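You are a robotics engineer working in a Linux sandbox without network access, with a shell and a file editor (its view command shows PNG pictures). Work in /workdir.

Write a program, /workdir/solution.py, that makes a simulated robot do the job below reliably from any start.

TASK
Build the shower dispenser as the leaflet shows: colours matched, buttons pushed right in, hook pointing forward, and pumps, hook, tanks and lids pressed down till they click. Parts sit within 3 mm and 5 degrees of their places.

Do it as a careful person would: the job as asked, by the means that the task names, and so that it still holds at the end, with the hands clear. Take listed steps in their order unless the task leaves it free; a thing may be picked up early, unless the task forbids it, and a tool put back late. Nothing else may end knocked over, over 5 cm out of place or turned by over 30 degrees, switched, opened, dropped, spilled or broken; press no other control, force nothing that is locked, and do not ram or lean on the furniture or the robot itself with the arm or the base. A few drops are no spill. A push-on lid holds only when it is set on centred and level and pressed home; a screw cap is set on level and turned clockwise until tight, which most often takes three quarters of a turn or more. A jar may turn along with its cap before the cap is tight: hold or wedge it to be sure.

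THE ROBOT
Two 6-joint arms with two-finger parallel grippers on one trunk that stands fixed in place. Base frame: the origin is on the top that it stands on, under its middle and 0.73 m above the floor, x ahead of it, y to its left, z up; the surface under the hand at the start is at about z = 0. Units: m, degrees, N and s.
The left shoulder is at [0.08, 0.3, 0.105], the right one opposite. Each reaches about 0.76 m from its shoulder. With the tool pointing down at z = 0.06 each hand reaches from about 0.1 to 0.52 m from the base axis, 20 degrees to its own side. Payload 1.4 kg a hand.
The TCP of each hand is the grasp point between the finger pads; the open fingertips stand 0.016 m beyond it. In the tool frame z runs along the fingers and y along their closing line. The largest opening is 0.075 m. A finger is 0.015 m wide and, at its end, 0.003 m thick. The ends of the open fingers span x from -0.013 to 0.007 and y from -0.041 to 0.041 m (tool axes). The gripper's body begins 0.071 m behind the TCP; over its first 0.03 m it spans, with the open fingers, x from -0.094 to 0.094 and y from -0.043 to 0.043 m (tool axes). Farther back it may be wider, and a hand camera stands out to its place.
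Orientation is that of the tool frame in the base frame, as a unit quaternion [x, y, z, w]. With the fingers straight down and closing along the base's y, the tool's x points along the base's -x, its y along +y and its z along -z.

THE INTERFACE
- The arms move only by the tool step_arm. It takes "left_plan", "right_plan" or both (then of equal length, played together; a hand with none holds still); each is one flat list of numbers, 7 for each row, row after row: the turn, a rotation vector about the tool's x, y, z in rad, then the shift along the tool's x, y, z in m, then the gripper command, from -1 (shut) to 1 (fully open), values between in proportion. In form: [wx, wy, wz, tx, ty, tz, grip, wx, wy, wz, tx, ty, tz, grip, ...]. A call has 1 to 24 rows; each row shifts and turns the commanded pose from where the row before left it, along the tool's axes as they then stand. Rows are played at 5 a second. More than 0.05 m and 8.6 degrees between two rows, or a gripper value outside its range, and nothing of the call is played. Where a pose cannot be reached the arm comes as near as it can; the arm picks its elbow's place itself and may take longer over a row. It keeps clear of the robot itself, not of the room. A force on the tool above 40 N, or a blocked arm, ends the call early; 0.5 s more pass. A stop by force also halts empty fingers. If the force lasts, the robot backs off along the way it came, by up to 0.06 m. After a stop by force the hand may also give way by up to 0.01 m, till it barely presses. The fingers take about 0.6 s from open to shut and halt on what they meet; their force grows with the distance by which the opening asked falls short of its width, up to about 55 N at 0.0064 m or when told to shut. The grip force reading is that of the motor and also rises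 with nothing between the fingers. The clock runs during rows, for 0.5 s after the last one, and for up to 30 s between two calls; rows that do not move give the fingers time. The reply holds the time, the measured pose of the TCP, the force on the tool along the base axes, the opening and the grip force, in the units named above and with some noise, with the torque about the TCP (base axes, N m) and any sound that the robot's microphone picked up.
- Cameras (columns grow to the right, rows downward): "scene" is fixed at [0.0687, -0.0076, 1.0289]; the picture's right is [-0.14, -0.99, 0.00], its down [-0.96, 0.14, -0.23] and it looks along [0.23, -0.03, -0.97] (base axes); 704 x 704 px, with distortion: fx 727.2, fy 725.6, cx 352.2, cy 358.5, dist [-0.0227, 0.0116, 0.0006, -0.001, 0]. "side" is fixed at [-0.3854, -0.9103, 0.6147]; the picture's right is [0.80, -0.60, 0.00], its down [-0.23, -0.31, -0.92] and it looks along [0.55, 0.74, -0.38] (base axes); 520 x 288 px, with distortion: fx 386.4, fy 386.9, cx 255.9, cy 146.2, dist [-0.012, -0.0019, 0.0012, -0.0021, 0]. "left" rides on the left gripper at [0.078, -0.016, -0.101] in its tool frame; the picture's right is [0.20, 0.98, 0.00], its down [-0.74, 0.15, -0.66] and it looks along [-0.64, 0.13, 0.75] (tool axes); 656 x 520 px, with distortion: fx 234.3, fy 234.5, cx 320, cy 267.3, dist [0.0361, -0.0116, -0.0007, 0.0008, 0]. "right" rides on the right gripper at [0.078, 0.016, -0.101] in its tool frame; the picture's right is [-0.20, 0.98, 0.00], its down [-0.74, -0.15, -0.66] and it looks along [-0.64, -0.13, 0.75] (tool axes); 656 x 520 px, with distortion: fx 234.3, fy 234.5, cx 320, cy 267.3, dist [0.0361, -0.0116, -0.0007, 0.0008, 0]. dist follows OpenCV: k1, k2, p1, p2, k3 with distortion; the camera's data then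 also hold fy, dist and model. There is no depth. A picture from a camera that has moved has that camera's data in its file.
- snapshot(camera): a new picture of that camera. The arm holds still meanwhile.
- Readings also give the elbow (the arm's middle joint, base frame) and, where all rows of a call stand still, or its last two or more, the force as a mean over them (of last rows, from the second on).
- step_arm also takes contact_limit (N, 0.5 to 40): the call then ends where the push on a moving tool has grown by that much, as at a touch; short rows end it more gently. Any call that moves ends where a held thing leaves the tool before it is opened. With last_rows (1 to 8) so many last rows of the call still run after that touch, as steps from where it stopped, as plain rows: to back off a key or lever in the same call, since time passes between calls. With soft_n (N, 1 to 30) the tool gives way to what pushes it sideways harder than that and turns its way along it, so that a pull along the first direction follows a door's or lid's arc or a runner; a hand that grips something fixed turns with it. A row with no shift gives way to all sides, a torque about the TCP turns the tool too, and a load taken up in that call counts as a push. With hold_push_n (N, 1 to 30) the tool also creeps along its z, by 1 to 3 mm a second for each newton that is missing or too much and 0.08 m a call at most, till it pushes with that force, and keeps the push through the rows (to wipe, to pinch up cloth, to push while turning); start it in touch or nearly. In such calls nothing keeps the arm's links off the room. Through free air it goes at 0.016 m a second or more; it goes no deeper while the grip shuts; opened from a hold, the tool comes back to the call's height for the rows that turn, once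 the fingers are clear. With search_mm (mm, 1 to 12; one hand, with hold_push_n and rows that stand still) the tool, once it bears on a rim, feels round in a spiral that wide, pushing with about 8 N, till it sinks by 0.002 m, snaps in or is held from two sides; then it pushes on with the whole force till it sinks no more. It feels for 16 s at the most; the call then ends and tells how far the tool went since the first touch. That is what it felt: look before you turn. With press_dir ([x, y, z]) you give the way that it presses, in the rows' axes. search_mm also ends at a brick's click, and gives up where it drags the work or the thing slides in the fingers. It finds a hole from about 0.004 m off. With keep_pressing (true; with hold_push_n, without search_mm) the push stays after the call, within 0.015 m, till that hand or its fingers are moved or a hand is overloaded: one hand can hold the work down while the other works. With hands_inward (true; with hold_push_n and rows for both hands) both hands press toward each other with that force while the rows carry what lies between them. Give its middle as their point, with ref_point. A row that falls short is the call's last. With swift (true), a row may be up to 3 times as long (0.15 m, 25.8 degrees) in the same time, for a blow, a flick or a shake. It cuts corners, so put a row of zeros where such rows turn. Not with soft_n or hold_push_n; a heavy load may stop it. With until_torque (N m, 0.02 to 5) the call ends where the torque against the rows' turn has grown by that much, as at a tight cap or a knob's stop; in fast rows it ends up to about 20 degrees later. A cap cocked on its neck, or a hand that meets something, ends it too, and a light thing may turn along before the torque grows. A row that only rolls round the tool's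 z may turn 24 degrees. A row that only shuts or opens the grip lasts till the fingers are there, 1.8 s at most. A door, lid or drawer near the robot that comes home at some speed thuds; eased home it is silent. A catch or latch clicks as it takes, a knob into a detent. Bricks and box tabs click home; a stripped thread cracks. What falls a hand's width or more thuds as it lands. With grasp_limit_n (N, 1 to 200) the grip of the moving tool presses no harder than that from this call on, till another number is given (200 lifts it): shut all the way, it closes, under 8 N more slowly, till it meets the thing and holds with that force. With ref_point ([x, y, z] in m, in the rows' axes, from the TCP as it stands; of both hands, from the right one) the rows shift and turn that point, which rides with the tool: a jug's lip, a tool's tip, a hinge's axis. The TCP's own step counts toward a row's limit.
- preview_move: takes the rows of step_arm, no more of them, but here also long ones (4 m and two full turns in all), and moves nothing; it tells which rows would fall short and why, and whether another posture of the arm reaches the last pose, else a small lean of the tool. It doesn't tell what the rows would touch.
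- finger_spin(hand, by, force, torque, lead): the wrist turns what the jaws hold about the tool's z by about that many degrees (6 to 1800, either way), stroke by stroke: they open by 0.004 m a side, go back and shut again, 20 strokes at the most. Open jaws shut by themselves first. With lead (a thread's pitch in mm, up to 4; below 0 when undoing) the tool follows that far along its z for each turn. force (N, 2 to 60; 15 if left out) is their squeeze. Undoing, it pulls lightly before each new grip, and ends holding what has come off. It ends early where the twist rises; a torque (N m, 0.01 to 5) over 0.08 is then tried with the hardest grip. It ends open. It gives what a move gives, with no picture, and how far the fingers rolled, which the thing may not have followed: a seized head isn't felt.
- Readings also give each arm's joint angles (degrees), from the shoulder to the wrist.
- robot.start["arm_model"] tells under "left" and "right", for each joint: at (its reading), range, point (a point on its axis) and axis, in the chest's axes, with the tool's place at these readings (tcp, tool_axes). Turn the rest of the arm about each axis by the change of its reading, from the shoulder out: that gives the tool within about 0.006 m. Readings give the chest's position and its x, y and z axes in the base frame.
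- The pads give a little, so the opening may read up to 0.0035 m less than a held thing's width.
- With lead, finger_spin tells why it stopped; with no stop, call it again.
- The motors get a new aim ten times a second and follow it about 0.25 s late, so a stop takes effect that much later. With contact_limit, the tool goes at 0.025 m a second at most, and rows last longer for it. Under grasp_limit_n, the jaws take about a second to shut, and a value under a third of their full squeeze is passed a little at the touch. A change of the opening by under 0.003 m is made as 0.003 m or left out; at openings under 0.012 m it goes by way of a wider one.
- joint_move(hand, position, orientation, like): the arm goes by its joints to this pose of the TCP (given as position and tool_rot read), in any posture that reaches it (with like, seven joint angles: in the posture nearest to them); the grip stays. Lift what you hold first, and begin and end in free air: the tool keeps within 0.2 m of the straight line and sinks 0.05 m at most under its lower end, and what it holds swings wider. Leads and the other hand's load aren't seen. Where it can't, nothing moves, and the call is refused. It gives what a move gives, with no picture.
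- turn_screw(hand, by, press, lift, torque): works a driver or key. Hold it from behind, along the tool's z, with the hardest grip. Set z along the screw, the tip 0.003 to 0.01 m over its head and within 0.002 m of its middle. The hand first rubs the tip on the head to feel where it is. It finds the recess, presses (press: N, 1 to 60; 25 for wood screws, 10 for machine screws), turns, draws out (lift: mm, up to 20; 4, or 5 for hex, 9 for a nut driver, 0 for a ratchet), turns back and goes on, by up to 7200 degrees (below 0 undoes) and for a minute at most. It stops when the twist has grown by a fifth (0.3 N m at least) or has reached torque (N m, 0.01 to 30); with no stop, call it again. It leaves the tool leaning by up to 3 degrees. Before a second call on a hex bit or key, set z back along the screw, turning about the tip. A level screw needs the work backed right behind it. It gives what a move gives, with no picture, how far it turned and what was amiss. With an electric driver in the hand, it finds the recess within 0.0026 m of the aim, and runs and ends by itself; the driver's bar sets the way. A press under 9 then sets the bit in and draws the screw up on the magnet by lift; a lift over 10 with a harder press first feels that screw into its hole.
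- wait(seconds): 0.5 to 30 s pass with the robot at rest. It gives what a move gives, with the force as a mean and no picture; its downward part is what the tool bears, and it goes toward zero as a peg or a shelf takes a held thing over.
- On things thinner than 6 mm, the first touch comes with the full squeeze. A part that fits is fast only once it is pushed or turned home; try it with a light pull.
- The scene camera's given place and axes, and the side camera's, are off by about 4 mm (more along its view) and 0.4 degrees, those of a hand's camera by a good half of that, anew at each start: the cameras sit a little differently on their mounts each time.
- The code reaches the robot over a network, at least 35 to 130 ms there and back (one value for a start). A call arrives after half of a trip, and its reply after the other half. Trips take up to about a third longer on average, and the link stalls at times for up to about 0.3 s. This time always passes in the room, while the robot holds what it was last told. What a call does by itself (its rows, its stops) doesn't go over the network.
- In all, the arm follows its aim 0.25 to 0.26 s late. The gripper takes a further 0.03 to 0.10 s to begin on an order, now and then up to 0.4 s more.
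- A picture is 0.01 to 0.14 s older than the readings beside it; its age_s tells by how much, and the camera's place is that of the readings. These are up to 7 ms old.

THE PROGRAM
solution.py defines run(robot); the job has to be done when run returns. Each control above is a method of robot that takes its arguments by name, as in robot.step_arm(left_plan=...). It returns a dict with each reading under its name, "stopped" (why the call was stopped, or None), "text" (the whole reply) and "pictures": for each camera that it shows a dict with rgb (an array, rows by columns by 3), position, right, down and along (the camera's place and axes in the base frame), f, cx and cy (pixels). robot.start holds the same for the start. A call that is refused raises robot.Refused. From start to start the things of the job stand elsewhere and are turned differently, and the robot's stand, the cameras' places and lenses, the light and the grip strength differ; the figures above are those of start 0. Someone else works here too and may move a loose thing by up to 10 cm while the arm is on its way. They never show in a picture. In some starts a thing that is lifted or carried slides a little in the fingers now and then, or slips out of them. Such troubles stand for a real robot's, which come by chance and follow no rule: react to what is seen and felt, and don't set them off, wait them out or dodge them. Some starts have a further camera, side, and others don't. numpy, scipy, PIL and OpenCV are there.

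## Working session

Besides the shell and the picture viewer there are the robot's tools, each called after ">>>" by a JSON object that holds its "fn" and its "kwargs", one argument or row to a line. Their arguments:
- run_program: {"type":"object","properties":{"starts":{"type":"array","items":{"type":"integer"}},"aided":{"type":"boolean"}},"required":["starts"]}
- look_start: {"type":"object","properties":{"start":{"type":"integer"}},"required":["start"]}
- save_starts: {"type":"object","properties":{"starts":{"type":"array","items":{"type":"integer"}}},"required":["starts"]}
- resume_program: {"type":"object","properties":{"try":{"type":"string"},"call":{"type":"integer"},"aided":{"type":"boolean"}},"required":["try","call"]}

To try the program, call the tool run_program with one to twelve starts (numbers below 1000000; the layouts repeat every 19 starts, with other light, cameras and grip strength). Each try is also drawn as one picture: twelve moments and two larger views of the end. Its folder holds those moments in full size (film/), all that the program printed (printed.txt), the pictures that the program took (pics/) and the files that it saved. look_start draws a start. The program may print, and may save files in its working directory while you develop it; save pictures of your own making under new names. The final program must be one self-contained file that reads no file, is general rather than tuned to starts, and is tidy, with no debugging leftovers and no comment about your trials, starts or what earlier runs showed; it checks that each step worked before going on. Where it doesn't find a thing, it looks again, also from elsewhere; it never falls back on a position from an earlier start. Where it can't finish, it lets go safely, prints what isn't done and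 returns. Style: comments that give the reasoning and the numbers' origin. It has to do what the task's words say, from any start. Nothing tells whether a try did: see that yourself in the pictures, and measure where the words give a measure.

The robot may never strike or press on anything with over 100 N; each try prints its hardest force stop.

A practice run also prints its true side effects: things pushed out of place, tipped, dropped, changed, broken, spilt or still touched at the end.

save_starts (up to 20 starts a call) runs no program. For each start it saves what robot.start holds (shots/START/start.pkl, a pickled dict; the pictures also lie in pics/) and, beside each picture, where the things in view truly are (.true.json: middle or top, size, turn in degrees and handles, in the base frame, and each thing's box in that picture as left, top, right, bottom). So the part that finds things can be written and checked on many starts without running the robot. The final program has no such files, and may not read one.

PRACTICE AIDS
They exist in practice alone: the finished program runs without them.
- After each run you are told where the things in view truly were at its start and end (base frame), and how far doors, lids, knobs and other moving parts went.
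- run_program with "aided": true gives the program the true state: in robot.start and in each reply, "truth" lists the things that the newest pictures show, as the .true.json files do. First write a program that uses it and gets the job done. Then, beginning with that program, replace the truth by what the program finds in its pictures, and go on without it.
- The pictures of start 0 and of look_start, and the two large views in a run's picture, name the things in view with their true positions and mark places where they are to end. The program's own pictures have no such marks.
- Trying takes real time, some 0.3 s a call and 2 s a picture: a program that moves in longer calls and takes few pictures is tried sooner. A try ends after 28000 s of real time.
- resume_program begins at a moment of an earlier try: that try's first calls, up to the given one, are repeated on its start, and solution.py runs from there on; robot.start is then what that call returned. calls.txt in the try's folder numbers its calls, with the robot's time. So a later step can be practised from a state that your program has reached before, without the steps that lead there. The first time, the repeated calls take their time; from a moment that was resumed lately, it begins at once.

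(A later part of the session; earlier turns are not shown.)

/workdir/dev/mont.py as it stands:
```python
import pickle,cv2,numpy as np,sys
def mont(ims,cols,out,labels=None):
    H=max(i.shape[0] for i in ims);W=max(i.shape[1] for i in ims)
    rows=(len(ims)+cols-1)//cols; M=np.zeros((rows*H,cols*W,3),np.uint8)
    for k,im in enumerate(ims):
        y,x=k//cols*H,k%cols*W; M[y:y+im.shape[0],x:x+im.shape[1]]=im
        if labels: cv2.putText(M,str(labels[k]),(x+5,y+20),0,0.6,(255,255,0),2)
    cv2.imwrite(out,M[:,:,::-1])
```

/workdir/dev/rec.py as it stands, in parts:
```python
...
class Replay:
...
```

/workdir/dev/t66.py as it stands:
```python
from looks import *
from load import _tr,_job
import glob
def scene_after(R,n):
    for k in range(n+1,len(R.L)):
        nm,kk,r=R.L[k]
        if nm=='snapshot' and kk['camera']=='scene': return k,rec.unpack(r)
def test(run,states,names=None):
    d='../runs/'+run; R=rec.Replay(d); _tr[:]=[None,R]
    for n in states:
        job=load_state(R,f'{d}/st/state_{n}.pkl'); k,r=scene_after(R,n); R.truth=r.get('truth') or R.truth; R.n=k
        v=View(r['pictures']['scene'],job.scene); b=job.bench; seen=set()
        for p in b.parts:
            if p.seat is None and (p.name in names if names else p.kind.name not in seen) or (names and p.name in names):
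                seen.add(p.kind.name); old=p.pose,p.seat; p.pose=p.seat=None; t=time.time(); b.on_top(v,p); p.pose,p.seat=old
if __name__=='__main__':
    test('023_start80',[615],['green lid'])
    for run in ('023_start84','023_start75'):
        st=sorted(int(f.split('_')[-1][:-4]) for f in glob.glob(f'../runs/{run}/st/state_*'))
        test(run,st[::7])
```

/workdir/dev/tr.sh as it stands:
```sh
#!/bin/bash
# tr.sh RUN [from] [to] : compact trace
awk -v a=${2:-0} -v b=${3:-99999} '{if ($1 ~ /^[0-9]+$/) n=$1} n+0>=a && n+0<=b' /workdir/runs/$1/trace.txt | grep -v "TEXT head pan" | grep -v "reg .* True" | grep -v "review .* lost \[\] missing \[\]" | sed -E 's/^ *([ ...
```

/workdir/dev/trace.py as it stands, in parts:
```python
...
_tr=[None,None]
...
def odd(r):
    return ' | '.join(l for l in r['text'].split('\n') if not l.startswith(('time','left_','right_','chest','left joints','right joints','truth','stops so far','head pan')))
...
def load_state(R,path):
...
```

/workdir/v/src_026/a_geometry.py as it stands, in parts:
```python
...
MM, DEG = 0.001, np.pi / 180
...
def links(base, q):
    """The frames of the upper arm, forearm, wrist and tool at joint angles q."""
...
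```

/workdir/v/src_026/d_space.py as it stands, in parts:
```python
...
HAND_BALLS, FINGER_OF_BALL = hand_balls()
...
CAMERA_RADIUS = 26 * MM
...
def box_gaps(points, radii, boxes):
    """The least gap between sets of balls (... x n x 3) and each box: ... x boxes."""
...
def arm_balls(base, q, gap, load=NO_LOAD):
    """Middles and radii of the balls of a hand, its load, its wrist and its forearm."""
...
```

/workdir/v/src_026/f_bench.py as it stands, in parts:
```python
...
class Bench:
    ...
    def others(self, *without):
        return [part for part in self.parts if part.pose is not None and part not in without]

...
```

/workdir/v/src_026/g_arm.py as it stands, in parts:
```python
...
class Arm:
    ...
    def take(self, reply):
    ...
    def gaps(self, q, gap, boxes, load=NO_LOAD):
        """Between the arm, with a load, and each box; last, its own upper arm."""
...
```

```bash
cd /workdir/dev; grep -h "leant\|lean" ../runs/02[0-7]_*/trace.txt | grep TEXT | cut -c1-140 | sed -E 's/^ *[0-9]+ +[0-9.]+ +//' | sort | uniq -c | sort -rn | head -20; grep -l "leant" ../runs/02[0-7]_*/trace.txt; cat > t73.py <<'E'
from t66 import *
from load import _tr,_job
run=sys.argv[1]; d='../runs/'+run; R=rec.Replay(d); _tr[:]=[None,R]
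st=sorted(int(f.split('_')[-1][:-4]) for f in glob.glob(f'{d}/st/look_*'))
for n in map(int,sys.argv[2:]):
    k=max(s for s in st if s<n); job=load_state(R,f'{d}/st/look_{k}.pkl'); b=job.bench; arm=job.looker
    nm,kk,r=R.L[n]; arm.take(r); print(n,nm,arm.hand,'q',arm.q/DEG,'off',arm.offset/DEG,'gap',arm.gap,'F',arm.force); print('  ',odd(r)[:200])
    boxes=job.boxes(arm); names=['table','board','body','plate','jig','jig','leaflet','pole0','pole1','pole2','standL','colL','standR','colR']+['cloth']*len(b.clutter)+[p.name for p in b.others() for _ in p.boxes()]+['oup','ofore','otool','own']
    load=np.vstack([arm.load(),[*arm.mount[:3,3],CAMERA_RADIUS]]); pts,rad=arm_balls(arm.base,arm.q+arm.offset,arm.gap,load)
    G=np.array([box_gaps(p[None],r_,boxes) for p,r_ in zip(pts,rad)])/MM
    nb=len(HAND_BALLS)
    for nm_,sl in (('finger',slice(0,nb-17)),('palm',slice(nb-17,nb-5)),('motor',slice(nb-5,nb)),('load',slice(nb,len(pts)-9)),('cam',slice(len(pts)-9,len(pts)-8)),('wrist',slice(-8,-4)),('fore',slice(-4,None))):
        g=G[sl]
        if len(g): g=g.min(0); print('  ',nm_,[(names[i],round(g[i])) for i in np.argsort(g)[:3]])
    print('   own',arm.gaps(arm.q,arm.gap,boxes,arm.load())[-1]/MM,'elbow',links(arm.base,arm.q+arm.offset)[1][:3,3],'wrist',links(arm.base,arm.q+arm.offset)[2][:3,3])
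E
python3 t73.py 027_start1013 308 319 331 280; ls ../runs/027_start1013/film
```

```text
      1 TEXT the right forearm leant on something, up to 7 N
      1 TEXT the right forearm leant on something, up to 5 N
      1 TEXT the left forearm leant on something, up to 6 N
      1 TEXT the left forearm leant on something, up to 21 N | stopped in row 6 (left hand): the arm was blocked (forearm on something
      1 TEXT the left forearm leant on something, up to 10 N | stopped in row 4 (left hand): the arm was blocked; the commanded pose i
../runs/022_start66/trace.txt
../runs/027_start1013/trace.txt
   0    0.0   TEXT the left forearm leant on something, up to 10 N | stopped in row 4 (left hand): the arm was blocked; the commanded pose is now the measured one
308 step_arm left q [  3.97  16.93 124.7   78.82   0.32   2.13] off [-0.31  0.01 -0.18  0.79 -0.63 -1.94] gap 0.057 F [ 0.3  0.7 -0.9]
   the left forearm leant on something, up to 10 N | stopped in row 4 (left hand): the arm was blocked; the commanded pose is now the measured one
   finger [('green button', 8), ('board', 22), ('blue lid', 24)]
   palm [('pink tank', 23), ('blue lid', 25), ('board', 26)]
   motor [('pink tank', 28), ('board', 58), ('blue lid', 61)]
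   cam [('colL', 75), ('standL', 112), ('green button', 113)]
   wrist [('pink tank', 1), ('board', 55), ('table', 67)]
   fore [('pink tank', 93), ('leaflet', 125), ('plate', 144)]
   own 7.810637891292569 elbow [0.15 0.3  0.36] wrist [0.35 0.32 0.2 ]
   0    0.0   TEXT the left forearm leant on something, up to 21 N | stopped in row 6 (left hand): the arm was blocked (forearm on something outside); the commanded pose is now the measured one
319 step_arm left q [  3.79  17.01 124.91  78.38   0.29   2.07] off [-0.51 -0.1  -0.47  0.27 -0.28 -2.13] gap 0.057 F [ 0.7 -0.1 -0.4]
   the left forearm leant on something, up to 21 N | stopped in row 6 (left hand): the arm was blocked (forearm on something outside); the commanded pose is now the measured one
   finger [('green button', 9), ('board', 19), ('blue lid', 23)]
   palm [('pink tank', 21), ('board', 25), ('blue lid', 26)]
   motor [('pink tank', 26), ('board', 57), ('blue lid', 61)]
   cam [('colL', 74), ('standL', 110), ('green button', 110)]
   wrist [('pink tank', 2), ('board', 55), ('table', 67)]
   fore [('pink tank', 93), ('leaflet', 124), ('plate', 143)]
   own 9.526521503925322 elbow [0.15 0.3  0.36] wrist [0.35 0.32 0.2 ]
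331 step_arm right q [ 73.92  43.76  71.51  25.91 -18.11  61.22] off [-0.09  0.65  0.02 -0.08  0.8  -1.15] gap 0.0 F [1.7 0.9 2.3]
   
   finger [('green button', 11), ('oup', 15), ('standL', 16)]
   palm [('oup', 18), ('colL', 29), ('standL', 40)]
   motor [('oup', 54), ('body', 60), ('standL', 62)]
   cam [('oup', 41), ('colL', 46), ('standL', 48)]
   wrist [('oup', 54), ('body', 61), ('blue button', 68)]
   fore [('oup', 90), ('pole2', 127), ('pump', 136)]
   own 237.08503198623657 elbow [ 0.11 -0.1   0.29] wrist [0.17 0.13 0.24]
   0    0.0   TEXT right hand out of reach, approached as far as the arm can: row 7 (row 7: the arm would meet the robot's body; short by 0.006 m and 0.0 degrees)
280 step_arm right q [ 92.48  42.46  76.93  62.56  37.41 -86.02] off [-0.05  0.91  0.04 -0.07  1.19 -0.93] gap 0.0462 F [ 2.1 -6.3  0.1]
   right hand out of reach, approached as far as the arm can: row 7 (row 7: the arm would meet the robot's body; short by 0.006 m and 0.0 degrees)
   finger [('standL', 5), ('board', 19), ('pink button', 30)]
   palm [('standL', 6), ('table', 40), ('pole0', 42)]
   motor [('standL', 39), ('pole1', 62), ('pole0', 71)]
   load [('jig', 6), ('board', 9), ('body', 10)]
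   cam [('body', 96), ('pump', 103), ('pink button', 106)]
   wrist [('oup', 16), ('pole1', 27), ('pole2', 29)]
   fore [('pole2', 30), ('oup', 55), ('pole1', 93)]
   own 205.01959574222565 elbow [ 0.04 -0.1   0.3 ] wrist [0.03 0.14 0.22]
00_0s.png
01_84s.png
02_141s.png
03_276s.png
04_418s.png
05_690s.png
06_824s.png
07_1052s.png
08_1212s.png
09_1472s.png
10_1664s.png
11_1814s.png
```

```bash
cd /workdir/dev; ./tr.sh 027_start1004 110 130 | cut -c1-200; echo; ./tr.sh 027_start1004 222 229 | cut -c1-200; echo;  ./tr.sh 027_start1004 438 452 | cut -c1-200; echo; ./tr.sh 027_start1013 88 106 | cut -c1-200
```

```text
112 pick pump [84 -53 24] up[-1 -0 0] cost 4.2 right lean 10 w24 true [84 -53 24] tilt 90 yaw 154.0, est-true [0.4 -0.3 -0.2]
112 pick pump [84 -53 24] up[-1 -0 0] cost 4.2 right lean 10 w24 true [84 -53 24] tilt 90 yaw 154.0, est-true [0.4 -0.3 -0.2]
115 pick pump [85 -54 24] up[-1 -0 -0] cost 3.6 right lean 10 w24 true [84 -53 24] tilt 90 yaw 154.0, est-true [0.8 -0.9 -0.2]
116 settle x1 0.4 [0.10 0.34 0.00 0.33 0.12 0.06]
117 glide [0.24 0.05 1.43] F [-1.3 -1 1.9]
118 fingers 0.0 -> 0.0 40.9
120 glide [1.41 0.54 -4.67] F [-0.4 -1 -3]
120 TROUBLE the fingers did not close on the pump 
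120 ADVANCE ['pump']
123 pick pump [86 33 24] up[-1 0 -0] cost 3.9 right lean 0 w24 true [85 33 24] tilt 90 yaw -139.0, est-true [1.4 0.1 -0.2]
123 pick pump [86 33 24] up[-1 0 -0] cost 3.9 right lean 0 w24 true [85 33 24] tilt 90 yaw -139.0, est-true [1.4 0.1 -0.2]
126 pick pump [86 33 24] up[-1 0 -0] cost 3.3 right lean 0 w24 true [85 33 24] tilt 90 yaw -139.0, est-true [0.8 -0.2 -0.2]
127 settle x1 0.5 [0.12 -0.14 0.10 0.50 0.11 -0.09]
128 glide [-0.68 0.53 1.17] F [-0.3 -0.4 1.4]
129 fingers 0.0 -> 23.0 52.8
130 glide [1.96 1.99 -5.7] F [-1.2 -1.2 -2.7]

222 bear 4 [2.91 1.01 0.39] F [-1.4 -1.9 1] lag 2.4
224 hand 0.67/27 [-0.02 -0.34 -0.01 -0.14 0.06 0.08] gap 35.0
224 true [-38 14 37] tilt 2 yaw -90.0, est-true [-0 -0.8 0.9]
224 sink True [2.47 0.19 0.28]
225 fingers 43.0 -> 43.0 0.0
226 glide [3.11 1.35 -5.67] F [1.9 -4.4 -0.1]
226 ADVANCE ['pink button', 'green button']
226 push pink button left cost 1.0 lean 50
228 TEXT left hand out of reach, approached as far as the arm can: row 14 (row 14: the arm would meet the robot's body; short by 0.008 m and 0.0 degrees)
229 TROUBLE the left arm was stopped (out of reach) 
229 ADVANCE ['pink button', 'green button']
229 push pink button left cost 1.1 lean 55

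441 measure 1.7 0.52/131 [-0.08 -0.11 -0.40 0.09 -0.27 1.70] true [8 -51 111] tilt 0 yaw 90.0, est-true [-0.4 -0.3 0.2]
443 settle x2 1.0 [0.42 -0.03 -0.06 1.50 0.85 1.74]
444 glide [-0.76 0.85 20.75] F [-2.1 -1 14.5]
447 glide [0.86 -0.39 0.67] F [-3 -0.6 -4]
447 TROUBLE the right arm is held up 
447 ADVANCE ['blue tank', 'green tank']
447 push green tank right cost 5.6 lean 10
449 measure 1.8 0.56/123 [0.23 -0.12 -0.24 0.16 -0.25 1.76] true [8 -51 111] tilt 0 yaw 90.0, est-true [-0.3 -0.3 0.3]
451 settle x2 0.7 [-0.09 0.25 -0.06 0.16 0.56 0.06]
452 glide [0.27 -1.81 3.08] F [3.5 2.1 3.7]

88 pick pump [6 182 24] up[-1 0 0] cost 4.2 left lean 20 w24 true [5 181 24] tilt 90 yaw 128.0, est-true [0.9 1 -0.1]
88 pick pump [88 -87 24] up[-1 -0 -0] cost 3.7 left lean 10 w24 true [87 -87 24] tilt 90 yaw -114.0, est-true [1.3 -0.1 -0.2]
88 pick pump [88 -87 24] up[-1 -0 -0] cost 3.7 left lean 10 w24 true [87 -87 24] tilt 90 yaw -114.0, est-true [1.3 -0.1 -0.2]
91 pick pump [88 -87 24] up[-1 -0 -0] cost 3.1 left lean 10 w24 true [64 5 24] tilt 90 yaw -37.0, est-true [24.3 -92.1 -0.2]
93 settle x2 0.6 [-0.15 0.19 0.08 0.74 -0.31 1.01]
94 glide [-0.09 -1.5 3.7] F [4.6 -4.2 2.8]
95 fingers 0.0 -> 0.0 41.8
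97 glide [0.91 1.3 2.57] F [-9 9.1 -3.4]
97 TROUBLE the fingers did not close on the pump 
97 ADVANCE ['pump', 'pump']
100 pick pump [6 182 24] up[-1 0 0] cost 4.2 left lean 20 w24 true [5 181 24] tilt 90 yaw 128.0, est-true [0.9 1 -0.1]
100 pick pump [65 5 24] up[-1 0 0] cost 6.9 right lean 10 w46 true [64 5 24] tilt 90 yaw -37.0, est-true [0.9 -0 -0.2]
100 pick pump [6 182 24] up[-1 0 0] cost 4.2 left lean 20 w24 true [5 181 24] tilt 90 yaw 128.0, est-true [0.9 1 -0.1]
103 pick pump [6 181 24] up[-1 -0 0] cost 3.6 left lean 20 w24 true [5 181 24] tilt 90 yaw 128.0, est-true [1 -0.1 0]
104 settle x1 0.6 [-0.25 0.02 -0.24 -0.38 -0.60 -0.62]
105 glide [1.02 0.06 1.04] F [-0.6 -0.2 1.5]
106 fingers 0.0 -> 22.7 53.8
```

```bash
cd /workdir/dev; ./tr.sh 027_start1009 400 416 | cut -c1-200; echo; ./tr.sh 027_start1009 586 604 | cut -c1-200; echo;  ./tr.sh 027_start1009 648 662 | cut -c1-200; python3 t73.py 027_start1009 653; python3 t73.py 027_start1004 228 444
```

```text
402 pick blue tank [115 -179 38] up[-1 -0 0.01] cost 2.8 right lean 20 w54 true [115 -179 39] tilt 90 yaw -3.0, est-true [-0.1 0 -0.5]
403 settle x1 0.9 [0.26 -0.11 0.08 0.70 -0.51 -0.30]
404 glide [0.64 0.65 0.33] F [0.3 -1.6 1.8]
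405 fingers 0.0 -> 53.1 54.8
406 glide [-2.77 -0.14 -6.78] F [0.3 -0.3 -3.1]
407 hand 0.75/124 [-0.63 -9.09 0.29 -0.15 0.25 16.87] gap 53.4
407 true [116 -176 74] tilt 82 yaw -141.0, est-true [0.1 -0.2 -0.7]
407 place stage [-80 -190 39] up[-1 0 0] lean 11
408 TEXT stopped in row 5 (right hand): the held thing left the tool; the commanded pose is now the measured one
409 TROUBLE the right arm was stopped (stopped in row 5 (right hand): the held thing left the tool; the commanded pose is now the measured one) 
409 ADVANCE ['blue tank', 'green tank']
412 pick blue tank [104 -159 39] up[-1 -0 0] cost 3.4 right lean 20 w54 true [103 -159 39] tilt 90 yaw -10.0, est-true [0.9 -0 -0]
412 pick green tank [96 145 37] up[-1 -0.01 0.01] cost 3.7 left lean 20 w54 true [94 146 39] tilt 90 yaw -48.0, est-true [1.9 -1 -2]
412 pick green tank [96 145 37] up[-1 -0.01 0.01] cost 3.7 left lean 20 w54 true [94 146 39] tilt 90 yaw -48.0, est-true [1.9 -1 -2]
415 pick green tank [95 146 39] up[-1 0 0.01] cost 3.1 left lean 20 w54 true [94 146 39] tilt 90 yaw -48.0, est-true [0.5 -0.4 -0.5]

587 measure 4.2 0.91/65 [-0.45 2.41 -0.69 -1.23 0.07 4.22] true [6 -51 164] tilt 6 yaw 90.0, est-true [0.3 0.1 0.2]
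589 settle x2 0.5 [-0.44 -0.11 -0.09 0.78 -0.10 1.01]
590 glide [0.43 -0.27 3.98] F [3.2 4.9 5.5]
591 bear 10 [-1.35 0.94 1.96] F [-2.1 -2.6 5.2] lag 3.1
592 bear 18 [-2.23 1.17 0.76] F [1.4 0.3 20.1] lag 4.5
593 bear 25 [-3.89 -0.74 -2.33] F [1.1 0.4 23.8] lag 6.1
594 bear 31 [-3.68 -0.49 -6.24] F [2 1.9 30.6] lag 7.8
595 TEXT stopped in row 4 (right hand): the force on the tool passed its limit at 40 N (the readings are from after the stop); the commanded pose is now the measured one
598 glide [-0.11 -1.51 -0.58] F [-3.2 -4.5 -4.5]
598 TROUBLE the right arm was stopped (stopped in row 4 (right hand): the force on the tool passed its limit at 40 N (the readings are from after the stop); the commanded pose is now the measured one)
598 ADVANCE ['pink lid', 'green lid']
598 push green lid right cost 2.4 lean 20
600 measure 0.8 0.81/36 [-0.01 -0.18 0.32 0.00 0.14 0.84] true [8 -51 161] tilt 0 yaw 90.0, est-true [-0.5 0.1 -0.2]
601 settle x1 0.8 [0.26 0.24 0.15 -0.45 0.45 0.90]
602 glide [0.26 0.64 2.42] F [4.2 4.9 5]
603 bear 10 [-0.33 0.29 0.79] F [-0.4 0 9.6] lag 2.3
604 TEXT heard: snap
604 bear 18 [-0.49 -0.39 -1.23] F [2.8 2.7 19.5] lag 4.2

648 glide [0.63 -0.25 1.98] F [3.4 -3.5 2.8]
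649 bear 10 [0.79 0.97 0.38] F [-0.8 -0.2 6.7] lag 5.4
650 bear 18 [0.35 1.66 -0.97] F [1 -0.9 15.8] lag 7.5
651 TEXT heard: snap
651 bear 25 [-0.55 3.4 -4.48] F [2.4 -3.1 24.8] lag 8.8
653 glide [6.4 -1.05 14.25] F [-3.1 4.6 -3.9]
656 glide [-1.78 -0.59 -2.72] F [5 -2.4 3.1]
656 HOME pink lid true [8 13 160] tilt 0 yaw 0.0, est-true [-0.5 0 0]
656 TROUBLE the left arm is held up 
656 look_at [-60 13 50]
658 fingers 75.0 -> 74.9 0.1
659 measure 0.5 0.81/47 [-0.37 -0.12 -0.26 -0.52 0.43 -0.09] true [-37 77 37] tilt 0 yaw 90.0, est-true [-1 0.4 0.5]
659 HOME blue button true [-37 77 37] tilt 0 yaw 90.0, est-true [-0.5 0 0.6]
659 measure 0.4 0.84/48 [-0.32 -0.78 0.25 -0.37 -0.06 -0.13] true [-37 13 37] tilt 0 yaw -90.0, est-true [-0.9 -0.1 0.5]
659 HOME pink button true [-37 13 37] tilt 0 yaw -90.0, est-true [-0.5 0 0.6]
659 measure 0.2 0.76/50 [-0.43 -0.87 0.38 -0.21 0.11 -0.25] true [-37 -51 37] tilt 0 yaw -90.0, est-true [-0.7 0.1 0.4]
659 HOME green button true [-37 -51 37] tilt 0 yaw -90.0, est-true [-0.5 -0 0.6]
659 DONE
662 END real 2173 cpu 124
653 step_arm left q [-48.67  21.38  55.87  83.9   -1.7   30.09] off [-0.61  0.04 -0.53 -1.9  -1.29  1.32] gap 0.0 F [-3.1  4.6 -3.9]
   
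   finger [('pink lid', 41), ('green lid', 52), ('pink tank', 55)]
   palm [('pink lid', 107), ('blue lid', 112), ('green lid', 117)]
   motor [('blue lid', 135), ('pink lid', 139), ('green lid', 142)]
   cam [('blue lid', 104), ('blue tank', 116), ('pink lid', 120)]
   wrist [('pink lid', 172), ('blue lid', 174), ('green lid', 183)]
   fore [('blue lid', 211), ('blue tank', 222), ('pink lid', 224)]
   own 115.0350501537323 elbow [0.12 0.21 0.35] wrist [0.27 0.04 0.46]
   0    0.0   TEXT left hand out of reach, approached as far as the arm can: row 14 (row 14: the arm would meet the robot's body; short by 0.008 m and 0.0 degrees)
228 step_arm left q [-89.56  37.18  90.01  29.01 -44.25  80.36] off [-0.35  1.17 -0.31  1.45 -1.1  -1.04] gap 0.0 F [1.1 9.4 0.2]
   left hand out of reach, approached as far as the arm can: row 14 (row 14: the arm would meet the robot's body; short by 0.008 m and 0.0 degrees)
   finger [('board', 28), ('table', 40), ('standR', 40)]
   palm [('standR', -3), ('table', 28), ('colR', 46)]
   motor [('standR', 26), ('pole1', 66), ('table', 66)]
   load [('board', -3), ('table', 9), ('blue button', 35)]
   cam [('body', 99), ('blue button', 100), ('board', 116)]
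   wrist [('oup', 21), ('pole1', 25), ('pole2', 44)]
   fore [('pole2', 58), ('pole1', 78), ('oup', 90)]
   own 222.8921731710434 elbow [0.07 0.12 0.31] wrist [ 0.07 -0.11  0.21]
444 step_arm right q [ 14.57 -11.7  104.46  63.79   4.84  12.86] off [-0.22 -0.12 -0.48  1.66  0.3   0.78] gap 0.066 F [-2.1 -1.  14.5]
   
   finger [('pink tank', 0), ('green tank', 4), ('plate', 62)]
   palm [('green tank', 68), ('pink tank', 71), ('plate', 137)]
   motor [('green tank', 99), ('pink tank', 106), ('plate', 160)]
   cam [('green tank', 90), ('pink tank', 92), ('hook', 153)]
   wrist [('green tank', 133), ('pink tank', 141), ('plate', 205)]
   fore [('green tank', 209), ('pink tank', 215), ('colR', 238)]
   own 109.76091825962067 elbow [ 0.04 -0.31  0.36] wrist [ 0.28 -0.25  0.41]
```

```bash
cd /workdir/dev; cat > pm.py <<'E'
"""pm.py RUN scale cols n1 n2 ...: montage of a run's own pictures"""
import sys,glob,cv2
from mont import mont
d='../runs/'+sys.argv[1]+'/pics/'; s=float(sys.argv[2]); ns=sys.argv[4:]
ims=[cv2.imread(glob.glob(d+'%03d_*.png'%int(n))[0])[:520,:656,::-1] for n in ns]
mont([cv2.resize(i,None,fx=s,fy=s,interpolation=cv2.INTER_AREA) for i in ims],int(sys.argv[3]),'../v/a.png',ns)
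E
python3 pm.py 026_start1009 0.5 6 453 460 463 468 477 486 492 498 501 504 507 511 526 532 535 545 551 554 559 562 566 580 586 592 594 604 606 612 615 617
```

```text
(no output)
```

View /workdir/v/a.png

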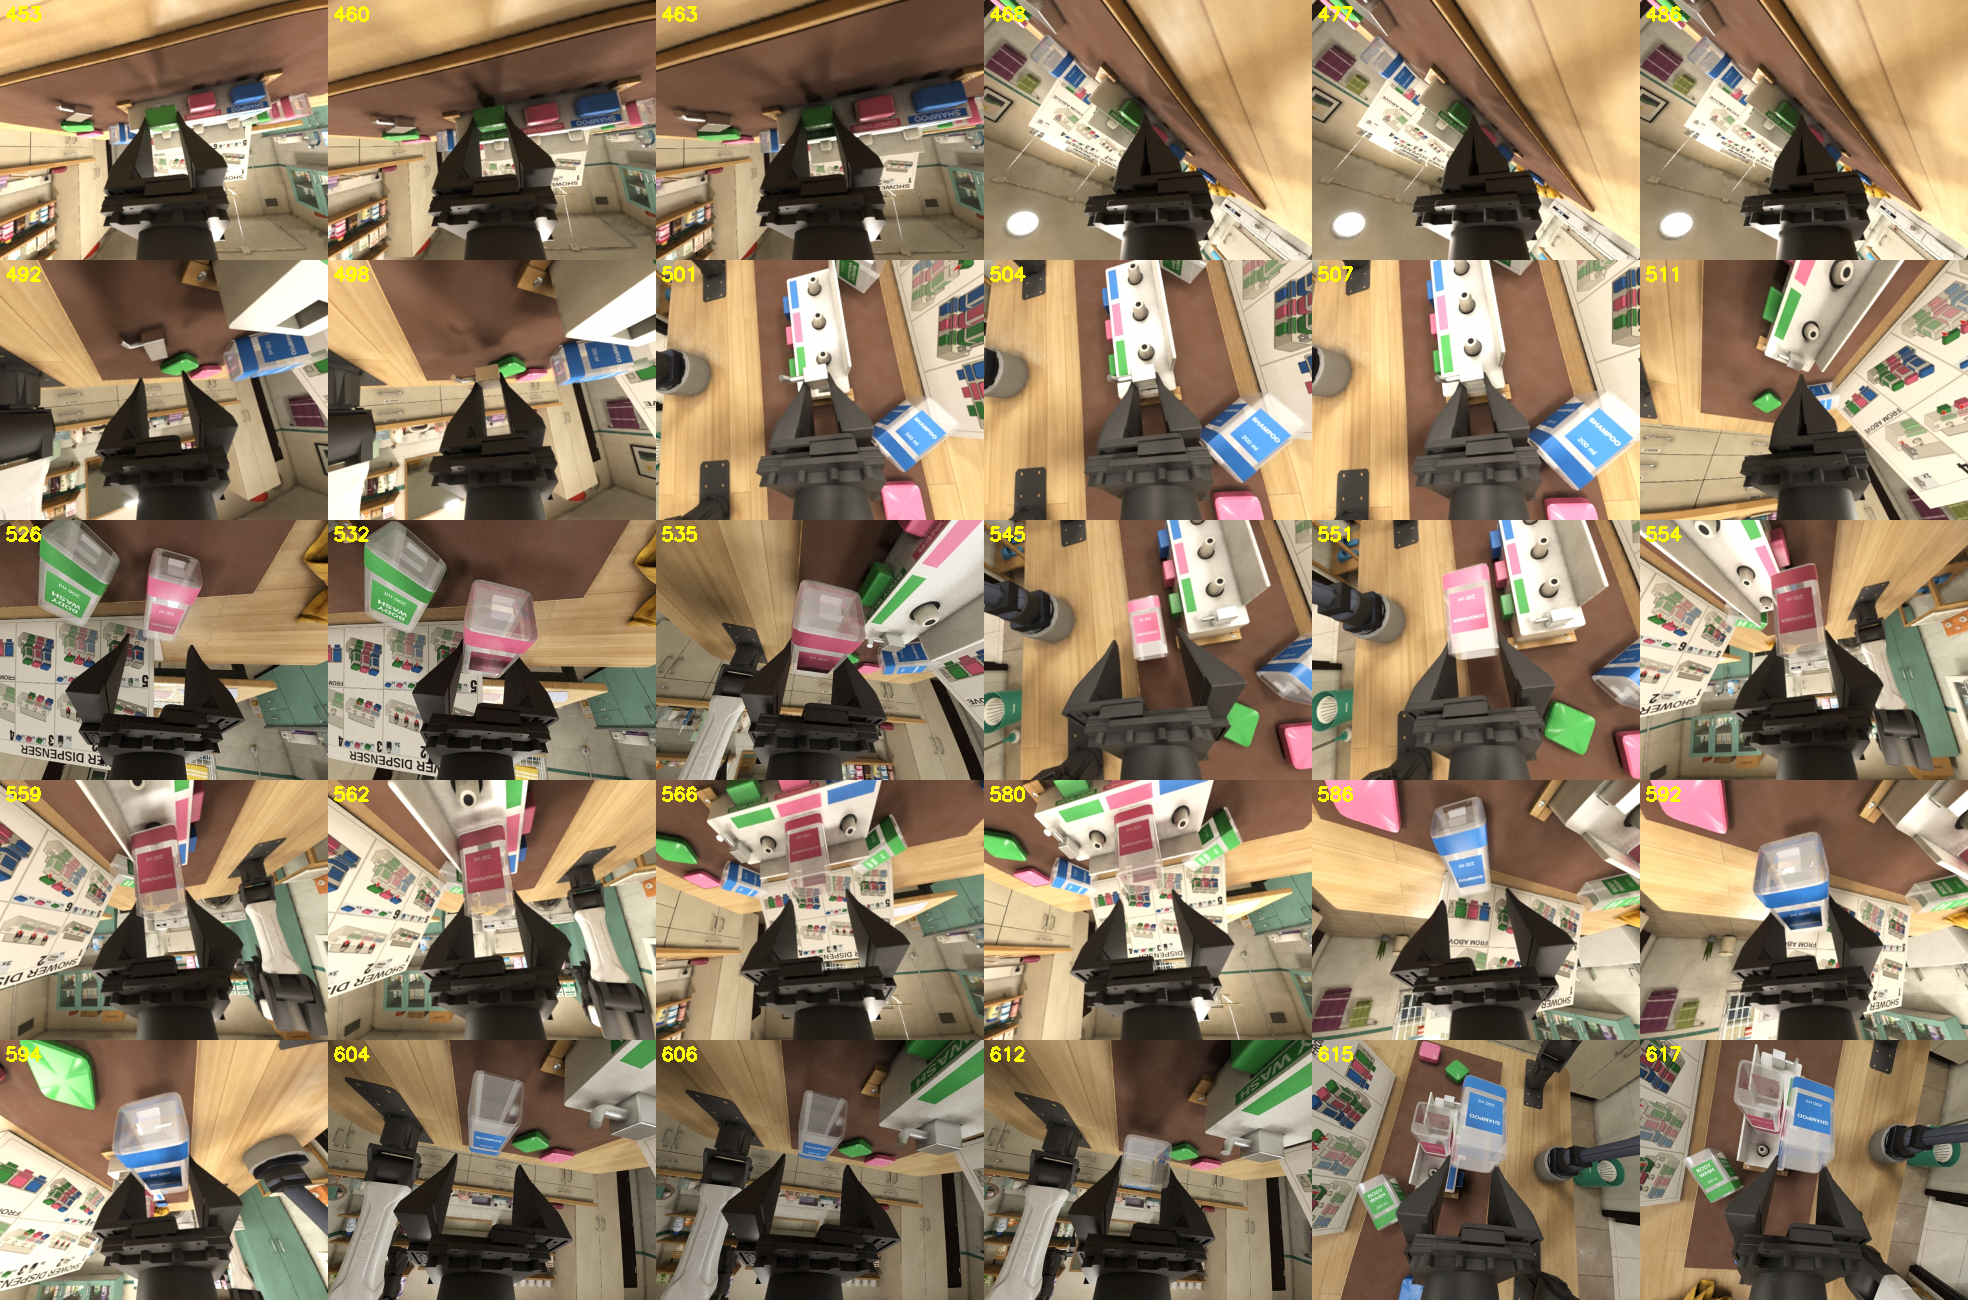

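```bash
cd /workdir/dev; python3 pm.py 026_start1009 0.6 5 623 626 631 636 641 645 648 653 657 666 671 674 678 683 688 698 707 719 725 730
```

```text
(no output)
```

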